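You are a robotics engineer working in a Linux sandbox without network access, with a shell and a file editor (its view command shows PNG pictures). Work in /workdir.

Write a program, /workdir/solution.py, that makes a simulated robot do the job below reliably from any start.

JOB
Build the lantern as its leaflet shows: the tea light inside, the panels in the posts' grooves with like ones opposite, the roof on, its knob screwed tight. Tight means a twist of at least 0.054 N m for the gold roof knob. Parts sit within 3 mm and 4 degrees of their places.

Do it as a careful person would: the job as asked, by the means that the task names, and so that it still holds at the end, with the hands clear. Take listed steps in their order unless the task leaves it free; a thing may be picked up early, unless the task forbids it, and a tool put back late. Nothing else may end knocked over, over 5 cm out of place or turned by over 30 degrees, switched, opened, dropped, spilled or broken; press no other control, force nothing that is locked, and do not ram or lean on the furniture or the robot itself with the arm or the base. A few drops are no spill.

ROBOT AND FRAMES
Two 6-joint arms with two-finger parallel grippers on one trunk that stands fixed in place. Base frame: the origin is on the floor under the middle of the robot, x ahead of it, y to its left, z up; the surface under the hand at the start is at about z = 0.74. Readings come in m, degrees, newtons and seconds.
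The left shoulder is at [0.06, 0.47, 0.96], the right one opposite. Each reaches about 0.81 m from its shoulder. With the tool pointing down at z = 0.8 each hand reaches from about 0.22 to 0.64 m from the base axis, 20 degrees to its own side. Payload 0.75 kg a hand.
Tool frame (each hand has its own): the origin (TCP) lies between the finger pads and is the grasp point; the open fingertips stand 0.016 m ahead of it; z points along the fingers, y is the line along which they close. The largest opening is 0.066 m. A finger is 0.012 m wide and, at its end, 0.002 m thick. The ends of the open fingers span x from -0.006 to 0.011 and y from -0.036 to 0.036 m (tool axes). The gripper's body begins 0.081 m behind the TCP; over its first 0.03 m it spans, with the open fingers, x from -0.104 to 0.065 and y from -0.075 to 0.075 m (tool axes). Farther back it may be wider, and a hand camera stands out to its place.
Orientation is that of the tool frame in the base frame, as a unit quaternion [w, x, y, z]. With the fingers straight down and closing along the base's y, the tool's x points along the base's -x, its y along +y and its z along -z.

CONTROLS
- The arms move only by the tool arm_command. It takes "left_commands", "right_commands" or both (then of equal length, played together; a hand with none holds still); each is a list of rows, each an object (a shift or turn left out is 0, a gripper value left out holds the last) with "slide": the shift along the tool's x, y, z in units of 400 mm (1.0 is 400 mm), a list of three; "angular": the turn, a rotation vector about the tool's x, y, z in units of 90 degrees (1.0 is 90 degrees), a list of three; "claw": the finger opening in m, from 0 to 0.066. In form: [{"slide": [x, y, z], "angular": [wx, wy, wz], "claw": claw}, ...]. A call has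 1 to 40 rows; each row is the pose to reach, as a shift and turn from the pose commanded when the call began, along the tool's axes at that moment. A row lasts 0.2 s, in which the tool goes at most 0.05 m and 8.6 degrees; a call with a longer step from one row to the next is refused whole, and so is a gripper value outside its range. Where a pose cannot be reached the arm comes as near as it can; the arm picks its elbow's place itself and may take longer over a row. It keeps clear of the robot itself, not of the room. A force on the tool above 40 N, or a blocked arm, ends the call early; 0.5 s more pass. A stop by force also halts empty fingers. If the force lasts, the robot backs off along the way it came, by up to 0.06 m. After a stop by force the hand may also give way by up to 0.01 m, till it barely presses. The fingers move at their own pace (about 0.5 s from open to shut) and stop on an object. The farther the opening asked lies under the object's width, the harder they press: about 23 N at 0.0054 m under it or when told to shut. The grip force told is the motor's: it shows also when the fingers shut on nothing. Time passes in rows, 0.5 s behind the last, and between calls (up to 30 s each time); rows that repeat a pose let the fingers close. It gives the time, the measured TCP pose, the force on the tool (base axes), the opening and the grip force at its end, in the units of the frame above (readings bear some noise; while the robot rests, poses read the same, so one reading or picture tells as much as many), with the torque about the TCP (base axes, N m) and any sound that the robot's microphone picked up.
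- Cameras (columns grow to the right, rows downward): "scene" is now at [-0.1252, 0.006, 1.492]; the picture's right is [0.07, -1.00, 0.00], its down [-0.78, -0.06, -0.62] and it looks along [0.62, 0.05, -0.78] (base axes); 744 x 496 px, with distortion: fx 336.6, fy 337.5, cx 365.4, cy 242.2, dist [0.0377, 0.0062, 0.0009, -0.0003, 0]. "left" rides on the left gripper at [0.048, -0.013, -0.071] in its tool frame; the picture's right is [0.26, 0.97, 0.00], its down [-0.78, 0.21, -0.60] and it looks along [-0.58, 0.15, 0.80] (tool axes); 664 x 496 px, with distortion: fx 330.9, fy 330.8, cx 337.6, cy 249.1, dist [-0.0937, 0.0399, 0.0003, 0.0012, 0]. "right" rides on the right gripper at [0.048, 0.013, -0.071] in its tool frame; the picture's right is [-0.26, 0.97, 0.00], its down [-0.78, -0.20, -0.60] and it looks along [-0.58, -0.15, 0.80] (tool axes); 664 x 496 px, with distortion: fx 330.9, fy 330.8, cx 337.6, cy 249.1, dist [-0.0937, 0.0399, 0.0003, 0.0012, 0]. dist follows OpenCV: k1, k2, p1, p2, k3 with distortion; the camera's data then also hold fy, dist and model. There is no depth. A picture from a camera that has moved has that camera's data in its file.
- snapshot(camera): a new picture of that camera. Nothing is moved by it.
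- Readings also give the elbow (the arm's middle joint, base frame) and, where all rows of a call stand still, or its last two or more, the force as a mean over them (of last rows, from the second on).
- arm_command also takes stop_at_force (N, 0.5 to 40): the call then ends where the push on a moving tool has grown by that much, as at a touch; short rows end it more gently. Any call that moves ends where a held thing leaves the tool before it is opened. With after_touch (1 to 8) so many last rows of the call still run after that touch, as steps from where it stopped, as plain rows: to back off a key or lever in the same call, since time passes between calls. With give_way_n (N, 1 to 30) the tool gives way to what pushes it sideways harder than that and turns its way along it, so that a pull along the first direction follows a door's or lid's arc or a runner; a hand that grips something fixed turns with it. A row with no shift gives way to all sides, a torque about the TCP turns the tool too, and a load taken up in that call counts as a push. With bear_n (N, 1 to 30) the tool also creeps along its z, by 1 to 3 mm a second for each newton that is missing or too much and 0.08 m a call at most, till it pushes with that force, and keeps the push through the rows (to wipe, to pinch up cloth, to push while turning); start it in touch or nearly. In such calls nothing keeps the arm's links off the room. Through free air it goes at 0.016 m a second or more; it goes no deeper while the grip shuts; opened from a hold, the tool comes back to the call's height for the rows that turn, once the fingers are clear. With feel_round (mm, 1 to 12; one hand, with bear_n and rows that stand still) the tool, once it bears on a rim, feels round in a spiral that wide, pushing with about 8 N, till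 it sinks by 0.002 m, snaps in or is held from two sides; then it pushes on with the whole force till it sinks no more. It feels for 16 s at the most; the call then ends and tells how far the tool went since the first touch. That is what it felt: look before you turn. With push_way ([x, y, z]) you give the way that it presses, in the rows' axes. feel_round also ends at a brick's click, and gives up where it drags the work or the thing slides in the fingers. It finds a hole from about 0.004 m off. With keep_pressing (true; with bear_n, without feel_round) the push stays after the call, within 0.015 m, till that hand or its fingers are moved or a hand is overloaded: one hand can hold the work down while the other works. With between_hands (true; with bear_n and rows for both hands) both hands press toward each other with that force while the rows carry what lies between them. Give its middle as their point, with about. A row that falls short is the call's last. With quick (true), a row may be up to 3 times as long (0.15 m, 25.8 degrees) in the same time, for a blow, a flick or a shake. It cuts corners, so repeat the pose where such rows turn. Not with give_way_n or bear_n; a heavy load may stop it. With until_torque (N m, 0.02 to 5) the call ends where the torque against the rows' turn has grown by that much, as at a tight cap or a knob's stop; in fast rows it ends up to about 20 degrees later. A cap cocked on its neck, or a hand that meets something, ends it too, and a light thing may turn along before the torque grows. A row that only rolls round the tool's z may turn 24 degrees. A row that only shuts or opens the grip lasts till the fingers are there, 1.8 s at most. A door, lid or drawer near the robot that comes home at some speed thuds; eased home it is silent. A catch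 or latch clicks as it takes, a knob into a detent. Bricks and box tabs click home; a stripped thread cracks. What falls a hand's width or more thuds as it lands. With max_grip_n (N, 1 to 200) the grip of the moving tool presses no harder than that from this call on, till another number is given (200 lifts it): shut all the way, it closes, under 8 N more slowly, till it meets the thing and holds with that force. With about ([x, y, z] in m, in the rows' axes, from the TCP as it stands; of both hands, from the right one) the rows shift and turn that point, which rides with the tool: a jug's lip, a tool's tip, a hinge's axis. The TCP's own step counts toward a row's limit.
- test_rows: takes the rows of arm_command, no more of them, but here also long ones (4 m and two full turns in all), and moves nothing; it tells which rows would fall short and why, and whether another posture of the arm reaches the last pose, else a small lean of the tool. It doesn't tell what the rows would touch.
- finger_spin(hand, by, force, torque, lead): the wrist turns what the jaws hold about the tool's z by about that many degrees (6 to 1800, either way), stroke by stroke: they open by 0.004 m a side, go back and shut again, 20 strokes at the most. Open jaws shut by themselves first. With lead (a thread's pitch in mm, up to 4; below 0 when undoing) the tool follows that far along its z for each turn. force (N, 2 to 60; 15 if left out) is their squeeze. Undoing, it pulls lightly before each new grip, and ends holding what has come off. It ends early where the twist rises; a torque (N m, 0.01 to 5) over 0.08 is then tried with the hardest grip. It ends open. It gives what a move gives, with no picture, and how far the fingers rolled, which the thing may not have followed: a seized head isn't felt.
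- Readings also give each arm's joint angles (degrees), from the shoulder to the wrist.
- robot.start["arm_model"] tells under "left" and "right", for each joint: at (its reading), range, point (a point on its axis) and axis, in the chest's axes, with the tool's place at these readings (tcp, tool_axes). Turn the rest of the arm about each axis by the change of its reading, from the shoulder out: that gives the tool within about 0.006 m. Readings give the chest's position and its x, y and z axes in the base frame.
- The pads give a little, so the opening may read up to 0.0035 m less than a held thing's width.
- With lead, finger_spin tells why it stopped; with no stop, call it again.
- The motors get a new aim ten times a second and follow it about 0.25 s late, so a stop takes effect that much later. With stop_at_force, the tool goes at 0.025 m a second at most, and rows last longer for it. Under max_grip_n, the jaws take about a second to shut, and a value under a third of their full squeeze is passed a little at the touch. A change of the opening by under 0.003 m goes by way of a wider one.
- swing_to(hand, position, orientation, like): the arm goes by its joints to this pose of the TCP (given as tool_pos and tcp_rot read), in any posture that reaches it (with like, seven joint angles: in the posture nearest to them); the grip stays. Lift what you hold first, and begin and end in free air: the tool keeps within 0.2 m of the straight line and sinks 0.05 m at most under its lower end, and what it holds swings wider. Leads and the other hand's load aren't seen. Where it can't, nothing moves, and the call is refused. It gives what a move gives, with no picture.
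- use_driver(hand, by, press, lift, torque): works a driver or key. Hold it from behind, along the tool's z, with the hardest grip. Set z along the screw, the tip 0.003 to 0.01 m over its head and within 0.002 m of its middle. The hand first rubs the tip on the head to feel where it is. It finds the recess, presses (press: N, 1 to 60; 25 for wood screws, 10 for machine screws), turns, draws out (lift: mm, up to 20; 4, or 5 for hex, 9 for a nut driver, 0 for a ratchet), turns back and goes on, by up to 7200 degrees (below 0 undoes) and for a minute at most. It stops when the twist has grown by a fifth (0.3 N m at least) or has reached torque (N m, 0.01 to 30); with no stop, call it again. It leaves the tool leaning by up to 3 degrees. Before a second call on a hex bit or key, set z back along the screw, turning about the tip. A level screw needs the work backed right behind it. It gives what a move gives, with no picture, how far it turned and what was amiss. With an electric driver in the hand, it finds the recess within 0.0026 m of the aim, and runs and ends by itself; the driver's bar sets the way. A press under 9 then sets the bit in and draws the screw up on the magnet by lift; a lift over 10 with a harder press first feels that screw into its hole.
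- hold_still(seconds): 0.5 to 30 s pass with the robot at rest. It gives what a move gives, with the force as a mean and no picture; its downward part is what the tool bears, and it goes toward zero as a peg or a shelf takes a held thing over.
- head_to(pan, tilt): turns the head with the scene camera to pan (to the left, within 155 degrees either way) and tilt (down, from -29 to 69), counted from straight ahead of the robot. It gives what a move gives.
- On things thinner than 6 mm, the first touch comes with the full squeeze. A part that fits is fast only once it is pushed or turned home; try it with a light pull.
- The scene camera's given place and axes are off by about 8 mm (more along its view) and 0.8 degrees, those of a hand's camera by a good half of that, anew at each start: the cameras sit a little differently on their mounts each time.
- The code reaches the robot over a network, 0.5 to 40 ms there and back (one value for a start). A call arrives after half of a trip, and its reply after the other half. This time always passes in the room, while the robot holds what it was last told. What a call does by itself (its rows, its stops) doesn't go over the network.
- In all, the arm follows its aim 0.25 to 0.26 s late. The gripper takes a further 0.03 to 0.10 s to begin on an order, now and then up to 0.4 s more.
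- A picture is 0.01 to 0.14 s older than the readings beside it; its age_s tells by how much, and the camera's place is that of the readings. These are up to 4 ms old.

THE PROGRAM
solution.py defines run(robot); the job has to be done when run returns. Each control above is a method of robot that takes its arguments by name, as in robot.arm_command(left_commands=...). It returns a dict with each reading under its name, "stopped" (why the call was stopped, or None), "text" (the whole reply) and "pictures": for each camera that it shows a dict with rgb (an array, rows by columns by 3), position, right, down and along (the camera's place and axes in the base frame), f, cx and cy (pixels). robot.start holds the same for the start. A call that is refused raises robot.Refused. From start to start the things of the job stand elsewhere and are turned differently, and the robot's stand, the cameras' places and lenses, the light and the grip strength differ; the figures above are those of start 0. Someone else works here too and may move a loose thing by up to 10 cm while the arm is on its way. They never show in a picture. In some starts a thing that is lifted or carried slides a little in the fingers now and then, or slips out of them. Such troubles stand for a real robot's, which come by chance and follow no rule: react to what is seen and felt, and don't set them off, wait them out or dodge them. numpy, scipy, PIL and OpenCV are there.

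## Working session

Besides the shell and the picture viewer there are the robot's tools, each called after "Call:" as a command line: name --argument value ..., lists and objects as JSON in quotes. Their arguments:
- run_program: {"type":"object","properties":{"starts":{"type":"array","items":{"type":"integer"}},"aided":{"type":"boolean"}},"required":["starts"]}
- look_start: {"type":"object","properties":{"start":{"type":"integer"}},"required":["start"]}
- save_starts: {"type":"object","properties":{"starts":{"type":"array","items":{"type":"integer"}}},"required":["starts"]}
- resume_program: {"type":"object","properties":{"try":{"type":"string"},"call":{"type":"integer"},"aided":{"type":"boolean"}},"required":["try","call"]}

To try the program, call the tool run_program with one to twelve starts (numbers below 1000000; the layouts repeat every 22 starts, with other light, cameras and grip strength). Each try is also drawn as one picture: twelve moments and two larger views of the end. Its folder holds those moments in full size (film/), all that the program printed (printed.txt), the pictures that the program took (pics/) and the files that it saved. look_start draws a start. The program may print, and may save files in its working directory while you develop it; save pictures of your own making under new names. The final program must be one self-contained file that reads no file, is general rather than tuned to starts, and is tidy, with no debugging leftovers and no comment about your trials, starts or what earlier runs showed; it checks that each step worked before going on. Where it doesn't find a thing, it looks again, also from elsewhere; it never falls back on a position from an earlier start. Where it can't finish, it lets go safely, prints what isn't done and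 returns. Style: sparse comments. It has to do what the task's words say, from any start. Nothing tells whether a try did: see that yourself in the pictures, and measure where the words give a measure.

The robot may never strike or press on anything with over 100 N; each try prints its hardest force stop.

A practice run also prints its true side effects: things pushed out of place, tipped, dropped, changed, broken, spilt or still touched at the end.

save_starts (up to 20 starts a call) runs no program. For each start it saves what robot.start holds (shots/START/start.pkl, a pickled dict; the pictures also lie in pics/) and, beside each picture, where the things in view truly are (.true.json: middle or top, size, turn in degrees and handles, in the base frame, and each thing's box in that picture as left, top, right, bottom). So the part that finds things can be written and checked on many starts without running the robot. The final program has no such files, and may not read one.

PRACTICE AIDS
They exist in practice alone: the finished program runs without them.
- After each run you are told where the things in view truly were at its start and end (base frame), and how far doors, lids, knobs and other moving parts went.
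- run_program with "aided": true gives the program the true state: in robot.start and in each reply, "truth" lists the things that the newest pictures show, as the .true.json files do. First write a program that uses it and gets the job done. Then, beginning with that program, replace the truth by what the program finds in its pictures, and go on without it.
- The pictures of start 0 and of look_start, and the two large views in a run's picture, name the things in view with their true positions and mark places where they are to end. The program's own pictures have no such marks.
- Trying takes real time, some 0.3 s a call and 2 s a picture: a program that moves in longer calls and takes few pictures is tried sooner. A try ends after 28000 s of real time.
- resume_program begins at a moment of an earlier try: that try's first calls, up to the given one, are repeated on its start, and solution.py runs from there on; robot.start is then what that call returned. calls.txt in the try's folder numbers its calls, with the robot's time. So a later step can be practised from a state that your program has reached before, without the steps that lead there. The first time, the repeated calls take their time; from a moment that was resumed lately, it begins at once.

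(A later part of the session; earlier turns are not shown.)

```bash
cd /workdir/dev; cat p2_parts.py p3_plan.py
```

```text
# ---------------------------------------------------------------- parts

def box(size, centre=(0, 0, 0)):
    return np.array(list(itertools.product((-0.5, 0.5), repeat=3))) * size + centre


def ring(sides, width, z, centre=(0, 0)):
    """A regular polygon of this width across its flats."""
    a = (np.arange(sides) + 0.5) * 2 * math.pi / sides
    return np.c_[np.c_[np.cos(a), np.sin(a)] * width / 2 / math.cos(math.pi / sides) + centre, np.full(sides, z)]


def stack(sides, *levels):
    return np.vstack([ring(sides, *level) for level in levels])


def closed(line):
    return np.vstack([line, line[:1]])


class Shape:
    """Convex solids and the rims of hollows in them (in mm), with points along all their edges."""

    def __init__(self, solids, rims=(), step=1.5, fewest=1):
        self.planes, edges = [], []
        for corners, colour in solids:
            hull = ConvexHull(corners)
            normal = hull.equations[:, :3]
            self.planes.append(np.unique(hull.equations.round(5) + 0.0, axis=0) * [1, 1, 1, 1e-3])
            for i, k in np.argwhere(hull.neighbors > np.arange(len(normal))[:, None]):
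                j = hull.neighbors[i, k]
                if normal[i] @ normal[j] < 0.9999:
                    a, b = corners[np.delete(hull.simplices[i], k)]
                    if np.cross(normal[i], normal[j]) @ (b - a) < 0:
                        a, b = b, a
                    edges.append((a, b, normal[i], normal[j], HUES[colour]))
        for line, normal, colour in rims:
            edges += [(b, a, normal, normal, HUES[colour]) for a, b in zip(np.array(line), np.array(line)[1:])]
        rows = []
        for a, b, *rest in edges:
            length = np.linalg.norm(b - a)
            n = max(fewest, round(length / step))
            rows += [((a + (b - a) * (k + 0.5) / n) / 1e3, (b - a) / length, length / n / 1e3, *rest) for k in range(n)]
        # seen from outside, the first face lies to the left of the tangent
        self.points, self.tangents, self.spacing, self.first, self.second, self.hues = map(np.array, zip(*rows))
        self.solids = [corners / 1e3 for corners, _ in solids]
        self.corners = np.vstack(self.solids)
        self.bounds = [(np.ptp(c, axis=0) / 2e3, (c.max(0) + c.min(0)) / 2e3) for c, _ in solids]
        self.middle = (self.corners.max(0) + self.corners.min(0)) / 2
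        self.radius = np.linalg.norm(self.corners - self.middle, axis=1).max()

    def hides(self, T, points, eye, grown=-0.0002):
        """Which of these points the shape, at pose T, hides from the eye."""
        back = inv(T)
        p = moved(back, points)
        way = moved(back, eye) - p
        near = np.linalg.norm(np.cross(self.middle - p, unit(way)), axis=1) < self.radius + abs(grown)
        hidden = np.zeros(len(p), bool)
        for planes in self.planes if near.any() else ():
            out, rate = p[near] @ planes[:, :3].T + planes[:, 3] - grown, way[near] @ planes[:, :3].T
            t = -out / np.where(np.abs(rate) < 1e-9, 1e-9, rate)
            hidden[near] |= np.where(rate <= -1e-9, t, 0).max(1, initial=0) < np.where(rate > -1e-9, t, 1).min(1, initial=1)
        return hidden

    def distance(self, T, points):
        """A close lower bound on how far these points are from the shape at pose T."""
        p = moved(inv(T), points)
        least = np.full(p.shape[:-1], np.inf)
        for planes, (half, centre) in zip(self.planes, self.bounds):
            out = np.abs(p - centre) - half
            d = np.sqrt((np.maximum(out, 0) ** 2).sum(-1)) + np.minimum(out.max(-1), 0)
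            near = d < 0.04
            d[near] = np.maximum(d[near], (p[near] @ planes[:, :3].T + planes[:, 3]).max(-1, initial=-1))
            least = np.minimum(least, d)
        return least


def block(x, y, z, colour="wood"):
    return np.array(list(itertools.product(x, y, z)), float), colour


def post_shape():
    """Grooves face -x and -y; the origin is under the tenon."""
    rims = []
    for turn in (np.eye(3), about(2, 90)):
        for line, normal in (([(-8, 1.7, 110), (-8, 1.7, 22)], (-1, 0, 0)), ([(-8, -1.7, 22), (-8, -1.7, 110)], (-1, 0, 0)),
                             ([(-8, -2.3, 113), (-3, -2.3, 113), (-3, 2.3, 113), (-8, 2.3, 113)], UP)):
            rims.append((np.array(line) @ turn.T, turn @ normal, "wood"))
    return Shape([(stack(4, (16, 13), (16, 113)), "wood"), (stack(4, (7.6, 0), (10, 1.2), (10, 20)), "wood")], rims, 1.2)


def panel_shape(colour):
    """The plate's normal is x; its lower corners taper."""
    outline = ((35.5, 0), (38.5, 6), (38.5, 96))
    return Shape([(np.array([(x, s * y, z) for x in (-1.25, 1.25) for s in (-1, 1) for y, z in outline]), colour)], fewest=5)


CORNERS = [np.array(c) for c in ((1, 1), (-1, 1), (-1, -1), (1, -1))]
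POST, PANELS = post_shape(), {colour: panel_shape(colour) for colour in ("white", "red")}
BASE = Shape([(stack(4, (116, 0), (116, 18)), "green")],
             [(closed(ring(4, 10.5, 18, 42 * c)), UP, "green") for c in CORNERS] + [(closed(ring(24, 39.6, 18)), UP, "green")], 2.5)
LIGHT = Shape([(stack(24, (37.8, 0), (37.8, 19.2)), "white"), (stack(12, (5, 18), (9, 25.7), (1, 38)), "gold")])
ROOF = Shape([(stack(4, (113.8, 0), (113.8, 10)), "green"), (stack(4, (113.8, 10), (28, 34)), "green"),
              (stack(4, (29.8, 32), (29.8, 50.5)), "white"), (stack(12, (5.5, 48), (5.5, 58.5)), "gold")], step=3)
KNOB = Shape([(stack(24, (17.8, 0), (17.8, 14)), "gold"),
              (stack(24, (24.8, 11.8), (24.8, 22), (16, 28), (4, 30.3)), "gold")], step=1)
RACK_SEATS = [(-0.09, -0.145 - 0.05 * k, 0.001) for k in range(4)]
STAND_SEATS = [(0.1, -0.15, 0), (0.1, 0.15, 0), (0.06, -0.27, 0), (0.06, 0.27, 0)]
PLATE, PLATE_TOP = (Shape([block((-165, 165), (-360, 360), (-depth, 0), "blue")], step=6) for depth in (12, 0.1))
HOLDERS = [Shape([block((-105, -75), (-315, -125), (0, 14))], step=4),
           Shape([block((-26.5, 106.5), (-66.5, 66.5), (0, 8))], step=50)] + \
          [Shape([block((1e3 * x - 10, 1e3 * x + 10), (1e3 * y - 30, 1e3 * y + 30), (0, 16))], step=4) for x, y, _ in STAND_SEATS]
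TABLE = Shape([block((-1500, 1500), (-1500, 1500), (-50, -12))], step=1000)
# what stands behind and beside the board's own place, and the robot's stand in the robot's frame
SURROUNDINGS = Shape([block((200, 900), (-300, 1200), (-12, 270)), block((104, 230), (379, 505), (-12, 64)),
                      block((94, 110), (395, 485), (55, 65)),
                      block((-300, 300), (465, 1200), (-12, -4))], step=1000)
ROBOT_STAND = Shape([block((-400, 185), (-800, 800), (0, 865)), block((-40, 150), (-560, -380), (0, 1000)),
                     block((-40, 150), (380, 560), (0, 1000))], step=1000)
HAND_BULK = Shape([block((-30, 30), (-60, 60), (-70, 16)), block((-114, 65), (-78, 78), (-138, -70)),
                   block((-40, 40), (-40, 40), (-240, -138))], step=1000)
LINK_BULK = Shape([block((-45, 45), (-45, 45), (-45, 320))], step=1000)


# ---------------------------------------------------------------- finding a shape's pose from its edges

class Edges:
    """The edge points of a shape that a picture should show, and the colour steps found across each."""

    def __init__(self, shape, T, pic, others):
        eye, R = pic.T[:3, 3], T[:3, :3]
        view = unit(moved(inv(T), eye) - shape.points)
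        a, b = (view * shape.first).sum(1), (view * shape.second).sum(1)
        bend = (shape.first * shape.second).sum(1)
        rim, outline = bend > 0.99995, (a > 0) != (b > 0)
        i = np.nonzero(outline | (np.minimum(a, b) > 0.12) & (rim | (bend < 0.7)))[0]
        points = moved(T, shape.points[i])
        self.expected = len(i)
        shown = ((points - eye) @ pic.T[:3, 2] > 0.02) & pic.inside(pic.project(points), 4)
        for other, at in [(shape, T), *others]:
            shown[shown] = ~other.hides(at, points[shown], eye, -0.0002 if at is T else 0.0004)
        i, self.points = i[shown], points[shown]
        self.pic, self.rim, self.outline, self.hues = pic, rim[i], outline[i], shape.hues[i]
        self.uv = pic.project(self.points)
        along = (pic.project(self.points + shape.tangents[i] @ R.T * 1e-4) - self.uv) * 1e4
        self.weight = np.minimum(1, np.linalg.norm(along, axis=1) * shape.spacing[i] / 2.5)
        self.out = unit(along)[:, ::-1] * [-1, 1] * np.where(a[i] > 0, 1, -1)[:, None]
        m, n = cKDTree(self.uv).query_pairs(3.5, output_type="ndarray").T
        across = np.abs(((self.uv[m] - self.uv[n]) * self.out[m]).sum(1))
        blend = (np.abs((self.out[m] * self.out[n]).sum(1)) > 0.95) & (across > 0.4) & (across < 2.6) \
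            & (self.outline[m] != self.outline[n])
        blend = np.r_[m[blend], n[blend]]
        self.weight[blend] *= 0.5 * self.outline[blend]
        self.shift = np.stack([((pic.project(self.points + d) - self.uv) * self.out).sum(1) * 1e4 for d in 1e-4 * np.eye(3)], 1)

    def search(self, span):
        """Keeps the offsets (pixels) and strengths of the best steps within this span."""
        d = np.arange(-span - 4, span + 4.1, 0.5)
        uv = self.uv[:, None] + d[:, None] * self.out[:, None]
        side = self.out[:, None, ::-1] * [-1.2, 1.2]
        before, on, after = (sample(self.pic.soft, uv + k * side) for k in (-1, 0, 1))
        colour = (before + on + after) / 3
        step = np.zeros_like(colour)
        step[:, 1:-1] = colour[:, 2:] - colour[:, :-2]
        size = np.sqrt((step ** 2).sum(2) + 4 * ((step - step.mean(2, keepdims=True)) ** 2).sum(2))
        straight = (step ** 2).sum(2) / ((step ** 2).sum(2) + (((after - before) / 2.4) ** 2).sum(2) + 1)
        like = likeness(sample(self.pic.hue, uv), self.hues[:, None])
        inner, outer = np.roll(like, 5, 1), np.roll(like, -5, 1)
        kind = np.where(self.outline[:, None], 1 - 0.6 * outer,
                        np.where(self.rim[:, None], np.where(step.sum(2) < 0, 1, 1 - outer), 0.7 * outer))
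        blocked = (sample(self.pic.robot.view(np.uint8), uv) > 0) | ~self.pic.inside(uv, 2)
        lower, upper = np.roll(size, 1, 1), np.roll(size, -1, 1)
        peak = (size > lower) & (size >= upper) & (np.abs(d) <= span) & ~blocked
        strength = peak * np.tanh(size / (colour.mean(2) + 25) / 0.13) * straight ** 2 * (0.05 + 0.95 * inner) * kind
        offset = d + 0.25 * (upper - lower) / np.maximum(2 * size - lower - upper, 1e-6)
        best = np.argsort(-strength, 1)[:, :5]
        self.offsets, self.strengths = np.take_along_axis(offset, best, 1), np.take_along_axis(strength, best, 1)
        self.open = ~blocked[:, len(d) // 2]


class Fit:
    """The pose of a shape that best explains some pictures, given a guess and its spread.

    The spread's columns are the turns and shifts, in the shape's own axes, that are to be expected."""

    def __init__(self, shape, guess, spread, pics, others=()):
        self.T, self.support, self.seen, self.score = guess, 0.0, 0.0, 0.0
        self.spread = self.given = spread
        n, rng = spread.shape[1], np.random.default_rng(0)
        x, wide = np.zeros(n), 1.0
        for stage in range(4):
            views = [e for e in (Edges(shape, self.T, pic, others) for pic in pics) if len(e.uv)]
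            if not views:
                return
            R = self.T[:3, :3]
            J = np.vstack([np.c_[np.cross(e.points - self.T[:3, 3], e.shift) @ R, e.shift @ R] for e in views]) @ spread
            reach = np.quantile(np.linalg.norm(J, axis=1), 0.8) * wide
            for e in views:
                e.search(int(np.clip(3 * reach + 3, 4, 60)))
            offsets, strengths, weight, free = (np.concatenate([getattr(e, k) for e in views])
                                                for k in ("offsets", "strengths", "weight", "open"))
            move = np.zeros(n)
            while reach > 0.7:
                move = self.best_draw(J, offsets, strengths * weight[:, None], x, move + wide * rng.normal(size=(700, n)),
                                      max(1.0, reach / 3))
                wide, reach = wide * 0.55, reach * 0.55
                if stage < 2 and reach > 2 and np.abs(J @ move).max() > 12:
                    break
            for blur in (1.3, 1.0, 0.8, 0.8):
                miss = offsets - (J @ move)[:, None]
                share = strengths * np.exp(-0.5 * (miss / blur) ** 2)
                share *= weight[:, None] / (share.sum(1, keepdims=True) + 0.15)
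                information = (J.T * share.sum(1)) @ J + np.eye(n)
                move = move + np.linalg.solve(information, J.T @ (share * miss).sum(1) - x - move)
            x = x + move
            self.T = guess @ twist(spread @ x)
            if stage and reach <= 0.7 and np.abs(J @ move).max() < 1:
                break
        match = np.minimum(1, 2 * (strengths * np.exp(-0.5 * (offsets - (J @ move)[:, None]) ** 2)).max(1))
        self.seen = (weight * free).sum()
        self.score = (weight * match).sum()
        self.support = self.score / max(self.seen, 8)
        self.spread = spread @ np.linalg.cholesky(np.linalg.inv(information))
        self.views = views

    @staticmethod
    def best_draw(J, offsets, strengths, x, draws, blur):
        d = np.arange(-130, 131) / 2
        table = (strengths[..., None] * np.exp(-0.5 * ((offsets[..., None] - d) / blur) ** 2)).max(1)
        draws[0] = draws.mean(0)
        where = np.clip(2 * J @ draws.T + 130.5, 0, 260).astype(int)
        return draws[(np.take_along_axis(table, where, 1).sum(0) - 0.5 * ((x + draws) ** 2).sum(1)).argmax()]


def play(turn=(0, 0, 0), shift=(0, 0, 0), pivot=(0, 0, 0)):
    """A spread: turns (degrees) about a pivot and shifts (mm) along the shape's axes."""
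    spread = np.diag(np.r_[np.radians(turn), np.array(shift) / 1e3])
    spread[3:, :3] = np.cross(pivot, spread[:3, :3].T).T
    return spread[:, spread.any(0)]


# ---------------------------------------------------------------- planning

PAD = np.array([0.0025, 0.0, 0.011])


def hand_balls():
    """Balls that fill the gripper: centre, radius and the side to which each moves as the fingers open."""
    balls, z = [], 14.5
    while z > -62:
        s = (16 - z) / 68
        r = 1.5 + 12 * min(s, 1)
        low, high = -5 - 23 * s + r, 10.5 + 19.5 * s - r
        balls += [(x, side * r, z, r, side) for side in (-1, 1) for x in np.linspace(low, high, math.ceil((high - low) / r / 1.5) + 1)]
        z -= 1.3 * r
    for xs, ys, zs, r in (((-17, 0, 17), np.linspace(-63, 63, 7), (-88,), 20), ((49,), (-13, 0, 13), (-82,), 18),
                          ((-92, -62), (-6, 6), (-116,), 25), ((0,), (0,), (-125, -160, -200), 36)):
        balls += [(*centre, r, 0) for centre in itertools.product(xs, ys, zs)]
    balls = np.array(balls)
    return balls[:, :3] / 1e3, balls[:, 3] / 1e3, np.outer(balls[:, 4], (0, 0.5, 0))


BALLS, BALL_RADII, BALL_TRAVEL = hand_balls()


def grips(spots, yaws, leans, pad=PAD):
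    """Tool poses in a part's frame that put the finger pads on one of these spots."""
    axes = [hand_axes(yaw, lean) for yaw in yaws for lean in leans]
    return np.array([pose(spot - R @ pad, R) for spot in np.array(spots) / 1e3 for R in axes])


class Part:
    """A piece of the kit: where it is, how it may be gripped, by what turn it repeats and what patch of colour it makes."""

    def __init__(self, name, shape, width, grips, symmetry, patch, T=None, lean=10):
        self.name, self.shape, self.width, self.grips, self.symmetry, self.patch = name, shape, width, grips, symmetry, patch
        self.T, self.play, self.lean = T, None, lean
        self.opening = min(width + 0.016, 0.062)
        self.outline = shape.points[::max(1, len(shape.points) // 120)]
        self.done = False

    def turns(self, T):
        return [T @ upright((0, 0, 0), yaw) for yaw in range(0, 360, self.symmetry)]


QUARTERS, AROUND = range(0, 360, 90), range(0, 360, 15)
SCREWING_GRIPS = grips([(0, 0, 15)], AROUND, (0,), PAD * UP)


def kit():
    leans, wide = range(-40, 50, 5), range(-30, 51, 10)
    return (Part("tea light", LIGHT, 0.0378, grips([(0, 0, 14), (0, 0, 16.5)], AROUND, wide), 30, ("white", 0.014, 0.02)),
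            [Part("post", POST, 0.016, grips([(0, 0, 88)], QUARTERS, leans), 360, ("wood", 0.008, 0.008), pose(seat))
             for seat in RACK_SEATS],
            [Part("panel", PANELS["white"], 0.0025, grips([(0, y, z) for y in (-10, 0, 10) for z in (78, 84)], (90, 270), leans),
                  180, None, pose(seat), -15) for seat in STAND_SEATS],
            Part("roof", ROOF, 0.0298, grips([(0, 0, 42), (0, 0, 45)], QUARTERS, range(-45, 50, 5)), 90, ("green", 0.014, 0.06)),
            Part("knob", KNOB, 0.0248, grips([(0, 0, 15)], AROUND, wide), 30, ("gold", 0.017, 0.013)))


def clearance(arm, q, opening, obstacles, load=None):
    """For each set of joint readings, how far the arm and the points it carries stay from the obstacles."""
    q = np.atleast_2d(q)
    T, stand = arm.tool(q), arm.stand()
    elbow, wrist = (moved(stand, p)[:, None] for p in arm.chain(q + arm.slack(q, arm.cal))[:2])
    local = np.vstack([BALLS + BALL_TRAVEL * opening] + ([] if load is None else [load]))
    points = np.concatenate([local @ np.swapaxes(T[:, :3, :3], 1, 2) + T[:, None, :3, 3],
                             elbow + (wrist - elbow) * np.linspace(0, 0.85, 7)[:, None]], 1)
    radii = np.r_[BALL_RADII, np.zeros(len(local) - len(BALLS)), [0.04] * 7]
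    least = np.full(points.shape[:2], 0.05)
    for shape, at in obstacles:
        near = np.linalg.norm(points - moved(at, shape.middle), axis=2) - radii < shape.radius + 0.05
        if near.any():
            least[near] = np.minimum(least[near], shape.distance(at, points[near]) - np.broadcast_to(radii, near.shape)[near])
    return least.min(1)


def bulk(arm):
    """An arm as obstacles for the other one."""
    stand = arm.stand()
    joints = moved(stand, [arm.shoulder, *arm.chain(arm.q)[:2]])
    links = [pose(a, Rotation.align_vectors([b - a], [UP])[0].as_matrix()) for a, b in zip(joints, joints[1:])]
    return [(HAND_BULK, arm.tool())] + [(LINK_BULK, T) for T in links]


def raised(T, heights):
    """The poses T (one or many), each lifted by each of the heights."""
    T = np.repeat(np.asarray(T)[..., None, :, :], len(heights), -3)
    T[..., 2, 3] += heights
    return T


def strain(q, room):
    """How poorly a posture suits fine work: a stretched arm or a straight wrist follows its aim roughly."""
    stretch = 1 / np.sin(np.radians(np.maximum(q[..., 2] - 11, 4)) / 2)
    return np.maximum(stretch, 1.4) + (np.maximum(50 - q[..., 4], 0) / 30) ** 2 + np.maximum(8 - room, 0) / 8


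def cheapest(costs, extra, patience=400):
    """The index with the least sum of a known cost and a further one that is dear to work out."""
    best, least = None, np.inf
    for flat in np.argsort(costs, axis=None)[:patience]:
        index = np.unravel_index(flat, costs.shape)
        if costs[index] >= least - 0.05:
            break
        total = costs[index] + extra(*index)
        if total < least:
            best, least = index, total
    return best, least


def tightness(room, wanted=0.008):
    return np.inf if room < 0.0012 else 3 * max(1 - room / wanted, 0) ** 2


def plan_move(arm, part, goals, obstacles, rise, options=None, care=1.0):
    """The cost, grip and goal with which this arm best takes the part up and lowers it from rise above a goal."""
    options = part.grips if options is None else options
    pick, pick_room = arm.solve(raised(part.T @ options, (0, 0.012, 0.03, 0.05)))
    put, put_room = arm.solve(raised(np.array(goals)[None] @ options[:, None], np.linspace(0, rise, 4)))
    lean = -np.degrees(np.arcsin((np.array(goals)[None] @ options[:, None])[..., 2, 0]))
    off_centre = np.linalg.norm(moved(np.eye(4), options[:, :3, :3] @ PAD + options[:, :3, 3])[:, :2], axis=1)
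    costs = care * strain(put, put_room).mean(-1) + (0.3 * strain(pick, pick_room)[:, 0] + 15 * off_centre)[:, None] \
        + ((lean - part.lean) / np.where(lean * part.lean > 0, 35, 20)) ** 2
    costs[(put_room.min(-1) < 0) | (pick_room[:, :3].min(-1) < 0)[:, None]] = np.inf
    pick_costs = {}

    def collisions(i, k):
        if i not in pick_costs:
            pick_costs[i] = tightness(min(clearance(arm, pick[i], part.opening, obstacles).min(),
                                          clearance(arm, pick[i, 1:], part.opening, [(part.shape, part.T)]).min() + 0.004))
        if pick_costs[i] == np.inf:
            return np.inf
        return pick_costs[i] + tightness(clearance(arm, put[i, k], part.width + 0.01, obstacles).min(), 0.005)

    index, cost = cheapest(costs, collisions, 3000)
    return (cost, None, None) if index is None else (cost, options[index[0]], goals[index[1]])


def between(arm, a, b, step=0.015):
    """Joint readings from a (left out) to b, no farther apart than the step."""
    ends = arm.chain(np.array([a, b]))[2]
    length = max(np.linalg.norm(ends[0, :3, 3] - ends[1, :3, 3]), np.abs(b - a).max() * 0.0035)
    n = max(1, math.ceil(length / step))
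    return a + np.outer(np.arange(1, n + 1) / n, b - a)


def plan_path(arm, goal, opening, obstacles, load=None):
    """Joint readings that lead up from where the arm is, across and down to the goal, clear of the obstacles."""
    heights = np.arange(17) * 0.0125
    up, down = (arm.solve(raised(arm.tool(q), heights))[0] for q in (arm.q, goal))
    for column, q in ((up, arm.q), (down, goal)):
        column[:, 5] = np.clip(q[5] + wrap(column[:, 5] - q[5]), *LIMITS[5])
        column[:, 4] = np.maximum(column[:, 4], 8)
    up_room, down_room = (clearance(arm, column, opening, obstacles, load) for column in (up, down))

    def usable(room):
        return [k for k in (0, 2, 4, 7, 10, 13, 16) if room[:k + 1].min() > min(room[0], 0.004) - 0.003]

    best = (-np.inf, None)
    for i, k, hump in sorted(itertools.product(usable(up_room), usable(down_room), (0, 8, 18, 30)),
                             key=lambda c: c[0] + c[1] + 0.8 * c[2]):
        ends = min(up_room[i], down_room[k])
        if ends <= best[0]:
            continue
        across = between(arm, up[i], down[k])
        across[:, 1] -= hump * np.abs(np.sin(np.pi * np.arange(1, len(across) + 1) / len(across))) ** 0.6
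        room = min(ends, clearance(arm, across, opening, obstacles, load).min())
        if room > best[0]:
            best = room, np.vstack([up[1:i + 1][::-2][::-1], across[::-2][::-1], down[:k][::2][::-1]])
        if room > 0.018:
            break
    if best[0] < 0.004:
        raise Trouble("no free way for the arm")
    return best[1]


def plan_view(arm, point, distances, obstacles, screens, side=None):
    """Joint readings from which the hand's camera sees this point, if wanted along a given compass direction."""
    mount = arm.mount()
    sight = mount[:3, :3] @ unit(np.array([0, -0.25, 1]))
    axes = np.array([hand_axes(yaw, lean) for yaw in range(0, 360, 20) for lean in range(-40, 41, 10)])
    T = np.tile(np.eye(4), (len(distances), len(axes), 1, 1))
    T[..., :3, :3] = axes
    eyes = point - np.array(distances)[:, None, None] * (axes @ sight)
    T[..., :3, 3] = eyes - axes @ mount[:3, 3]
    q, room = arm.solve(T)
    way = axes @ sight
    wanted = -UP if side is None else unit(np.r_[about(2, side)[:2, 0], -1.6])
    costs = 6 * (1 - way @ wanted) + 0.15 * strain(q, room) + np.abs(q - arm.q).max(-1) / 250 + 0.3 * np.arange(len(distances))[:, None]
    costs[room < 2] = np.inf
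    probes = point + box((0.024, 0.024, 0.012))

    def hindrance(i, k):
        hidden = np.zeros(len(probes), bool)
        for shape, at in screens:
            hidden |= shape.hides(at, probes, eyes[i, k])
        return 4 * hidden.mean() + tightness(clearance(arm, q[i, k], arm.width, obstacles)[0] - 0.015, 0.02)

    index, _ = cheapest(costs, hindrance)
    if index is None:
        raise Trouble("no place to look from")
    return q[index]
```

```bash
cd /workdir/dev; cat p4_rig.py p5_find.py
```

```text
# ---------------------------------------------------------------- moving and looking

class Rig:
    """The robot, moved and read in the board's frame."""

    def __init__(self, robot):
        self.robot = robot
        self.left, self.right = self.arms = [Arm(name, robot.start) for name in ("left", "right")]
        self.reply = robot.start

    def take(self, reply):
        self.reply = reply
        for arm in self.arms:
            arm.read(reply)

    def command(self, aims, claw=None, **options):
        """Plays each arm's motor aims together."""
        rows = {arm.name + "_commands": arm.rows(part, claw) for arm, part in aims.items()}
        self.take(self.robot.arm_command(**rows, **options))
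        stopped = self.reply["stopped"]
        hear(self.reply)
        if stopped or "as far as the arm can" in self.reply["text"]:
            for arm in aims:
                self.anchor(arm)
            raise Trouble("a move ended early: " + str(stopped or "out of reach"))
        for arm, part in aims.items():
            arm.aim = part[-1]

    def anchor(self, arm):
        """Makes the arm's aim known again, where it stands."""
        arm.aim = arm.relax()
        T = arm.chain(arm.aim)[2]
        x, y, z, w = Rotation.from_matrix(T[:3, :3]).as_quat().tolist()
        try:
            self.take(self.robot.swing_to(hand=arm.name, position=T[:3, 3].tolist(), orientation=[w, x, y, z],
                                          like=np.insert(arm.aim, 2, 0).tolist()))
        except self.robot.Refused:
            note("anchor refused")
            arm.aim = arm.q.copy()

    def follow(self, arm, path, claw=None, free=True, push=(0, 0, 0)):
        start, aims = arm.q, arm.spaced(arm.aims_for(np.asarray(path), push=push))
        for first in range(0, len(aims), 40):
            self.command({arm: aims[first:first + 40]}, claw)
        if free:
            arm.adapt(0.2 * ((arm.q - start) * arm.way > 0.8))

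    def glide(self, arm, T, step=0.012, **options):
        """Moves the tool straight to T."""
        start = arm.tool()
        d = gap(start, T)
        n = max(1, math.ceil(max(np.linalg.norm(d[3:]), 0.15 * np.linalg.norm(d[:3])) / step))
        path, room = arm.solve(np.array([nudged(start, d * k / n) for k in range(1, n + 1)]))
        if room[-1] < -4 or np.abs(path[-1] - arm.q).max() > 120:
            raise Trouble("a pose is out of reach")
        self.follow(arm, path, **options)

    def hover(self, arm, T, point, tolerance, tries=5):
        """Lowers the tool to T, again from above until the joints' friction is learnt and a point of the tool arrives true."""
        target, (goal, top), busy = moved(T, point), arm.solve(raised(T, (0, 0.01)))[0], np.ones(6)
        for k in range(tries):
            top = goal - np.where(top > goal + 0.02, -1, 1) * np.maximum(np.abs(goal - top), 0.45) * busy
            self.follow(arm, [top], free=False)
            self.follow(arm, np.linspace(top, goal, 4)[1:], free=False)
            arm.adapt(0.8 / (k + 1) ** 0.6)
            miss = target - moved(arm.tool(), point)
            note("  hover", busy[0], miss * 1e3, arm.force.round())
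            if np.linalg.norm(tolerance @ miss) < 1 and abs(miss[2]) < 0.0015:
                break
            goal, top = arm.reach(point, target), arm.reach(point, target + 0.008 * UP)
            busy = np.array([abs(goal[0] - arm.q[0]) > 0.04, 1, 1, 0, 0, 0])
            goal = np.where(busy, goal, arm.q)

    def dip(self, arm, depth, point=PAD):
        """Moves a point of the tool a little way straight down, with as few joints as it takes."""
        goal = arm.reach(point, moved(arm.tool(), point) - depth * UP)
        self.follow(arm, np.linspace(arm.q, goal, 4)[1:], free=False)

    def roll(self, arm, angle, step=23.5):
        """Turns the last joint alone, to this reading."""
        n = max(1, math.ceil(abs(angle - arm.aim[5]) / step))
        self.command({arm: np.linspace(arm.aim, np.r_[arm.aim[:5], angle], n + 1)[1:]})

    def grip(self, arm, width, force=200):
        self.command({arm: [arm.aim]}, width, max_grip_n=force)

    def look(self, arm):
        """A picture from the hand, placed by the board's grid where that shows."""
        reply = self.robot.snapshot(camera=arm.name)
        pic = Picture(reply["pictures"][arm.name], arm.camera())
        guess = pic.T
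        found = len(arm.sights) > 2 and locate_by_grid(pic, True) or locate_by_grid(pic, False)
        if found:
            pic.T = found[0]
            if len(arm.sights) > 1 or settle_cell(pic):
                arm.learn(pic.T, found[1])
            else:
                found = None
        note("look", arm.name, "miss", gap(guess, pic.T) * ([57.3] * 3 + [1e3] * 3) if found else None)
        pic.placed, pic.T = bool(found), arm.camera()
        keep(pic, arm, reply)
        return pic


# ---------------------------------------------------------------- finding things

def locate_board(pic):
    """The board's pose in the robot's frame; the scene picture is then placed in the board's frame."""
    value = pic.blue().astype(np.float32) - (likeness(pic.hue, HUES["wood"]) > 0.3)
    cell, best = 0.006, (0, None)
    grid = np.stack(np.meshgrid(np.arange(-0.45, 0.45, cell), np.arange(-0.85, 0.85, cell), 0, indexing="ij"), -1)[:, :, 0]
    for yaw in range(-45, 46, 3):
        points = moved(upright([0.5, 0, TABLE_HEIGHT + BOARD[2]], yaw), grid)
        uv = pic.project(points)
        cover = cv2.blur(sample(value, uv) * pic.inside(uv), tuple(int(n) for n in BOARD[1::-1] / cell))
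        if cover.max() > best[0]:
            best = cover.max(), upright(points[np.unravel_index(cover.argmax(), cover.shape)], yaw)
    if best[0] < 0.15:
        raise Trouble("the board is not in view")
    fit = Fit(PLATE_TOP, best[1], play((0.8, 0.8, 2), (10, 10, 6)), [pic])
    note("board", best[0], fit.support, fit.seen, fit.T[:3, 3], yaw_of(fit.T), tilt_of(fit.T))
    if fit.support < 0.3:
        raise Trouble("the board's edges are not clear")
    pic.T = inv(fit.T) @ pic.told
    eye, way = pic.told[:3, 3], fit.T[:3, 3] - pic.told[:3, 3]
    return upright(eye + way * (best[1][2, 3] - eye[2]) / way[2], yaw_of(fit.T))


def silhouettes(pic, things):
    mask = np.zeros(pic.rgb.shape[:2], np.uint8)
    for shape, T in things:
        for solid in shape.solids:
            points = moved(T, solid)
            if ((points - pic.T[:3, 3]) @ pic.T[:3, 2]).min() > 0.02:
                cv2.fillConvexPoly(mask, cv2.convexHull(pic.project(points).round().astype(np.int32)), 1)
    return cv2.dilate(mask, np.ones((3, 3), np.uint8)) > 0


def level_at(xy):
    return np.where((np.abs(xy) < BOARD[:2] / 2).all(-1), 0, -BOARD[2])


def likely_places(part, pics, things, count=4):
    """Places where the pictures agree on a patch of the part's colour and size."""
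    colour, height, radius = part.patch
    xy = np.stack(np.meshgrid(np.arange(-0.28, 0.3, 0.003), np.arange(-0.48, 0.5, 0.003), indexing="ij"), -1)
    points = np.dstack([xy, level_at(xy) + height])
    total, weight = np.zeros(xy.shape[:2]), np.full(xy.shape[:2], 0.7)
    for pic in pics:
        free = ~pic.robot & ~silhouettes(pic, things)
        like = likeness(pic.hue, HUES[colour]) * free
        if colour == "white":
            like *= np.clip(pic.soft.min(2) / 45 - 1.5, 0, 1)
        sums = cv2.integral(np.dstack([like, free]).astype(np.float32), sdepth=cv2.CV_64F)
        depth = (points - pic.T[:3, 3]) @ pic.T[:3, 2]
        uv, r = pic.project(points) + 0.5, pic.K[0, 0] * radius / np.maximum(depth, 0.05)

        def within(scale):
            low, high = (np.clip(uv + s * scale * r[..., None], 0, free.shape[::-1]).round().astype(int) for s in (-1, 1))
            return sums[high[..., 1], high[..., 0]] - sums[low[..., 1], high[..., 0]] \
                - sums[high[..., 1], low[..., 0]] + sums[low[..., 1], low[..., 0]]

        core, rim = within(0.65), within(1.6) - within(1.15)
        share = np.minimum(core[..., 1] / (1.3 * r) ** 2, 1) * np.minimum(rim[..., 1] / (1.5 * r) ** 2, 1) * (depth > 0.05)
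        total += share * (core[..., 0] / (core[..., 1] + 1) - rim[..., 0] / (rim[..., 1] + 1))
        weight += share
    score, places = total / weight, []
    while len(places) < count and score.max() > 0.12:
        places.append(xy[np.unravel_index(score.argmax(), score.shape)])
        note("   place", part.name, places[-1] * 1e3, score.max())
        score[np.linalg.norm(xy - places[-1], axis=2) < 1.5 * radius] = 0
    return places


def resting_poses(part, xy):
    """Ways in which a loose part may stand at this place, each with the spread to allow for."""
    _, height, radius = part.patch
    over = np.abs(xy) - BOARD[:2] / 2
    square = part.symmetry == 90
    slack = 2 + 80 * radius
    for yaw in (0, 30, 60) if square else (0,):
        yield upright(np.r_[xy, level_at(xy)], yaw), play((0, 0, 10 * square), (slack, slack, 0))
        if abs(over.max()) < radius:
            tip = spin(np.cross(UP, unit(np.r_[np.sign(xy) * (over > -radius), 0])) * math.atan2(BOARD[2], 1.3 * radius))
            R = tip @ about(2, yaw)
            yield pose(np.r_[xy, height - 0.004] - R[:, 2] * height, R), play((5, 5, 10 * square), (slack, slack, 2), UP * height)


def best_pictures(shape, T, pics, things, count=3):
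    def worth(pic):
        edges = Edges(shape, T, pic, things)
        return (edges.weight * (sample(pic.robot.view(np.uint8), edges.uv[None])[0] == 0)).sum() if len(edges.uv) else 0

    return sorted(pics, key=worth, reverse=True)[:count]


def merit(fit):
    return fit.support * min(1.0, fit.seen / 30) ** 0.5


def search(part, pics, things):
    """The best fit of a loose part to the pictures, wherever it lies, or None."""
    best, most = None, 0.4
    for xy in likely_places(part, pics, things):
        poses = list(resting_poses(part, xy))
        views = best_pictures(part.shape, poses[0][0], pics, things)
        for T, spread in poses:
            fit = Fit(part.shape, T, spread, views, things)
            worth = merit(fit) * (1 if tilt_of(T) < 0.1 else 0.9)
            note("     fit", show(fit.T), fit.support, fit.seen)
            if worth > most:
                best, most = fit, worth
        if most > 0.6:
            break
    return best
```

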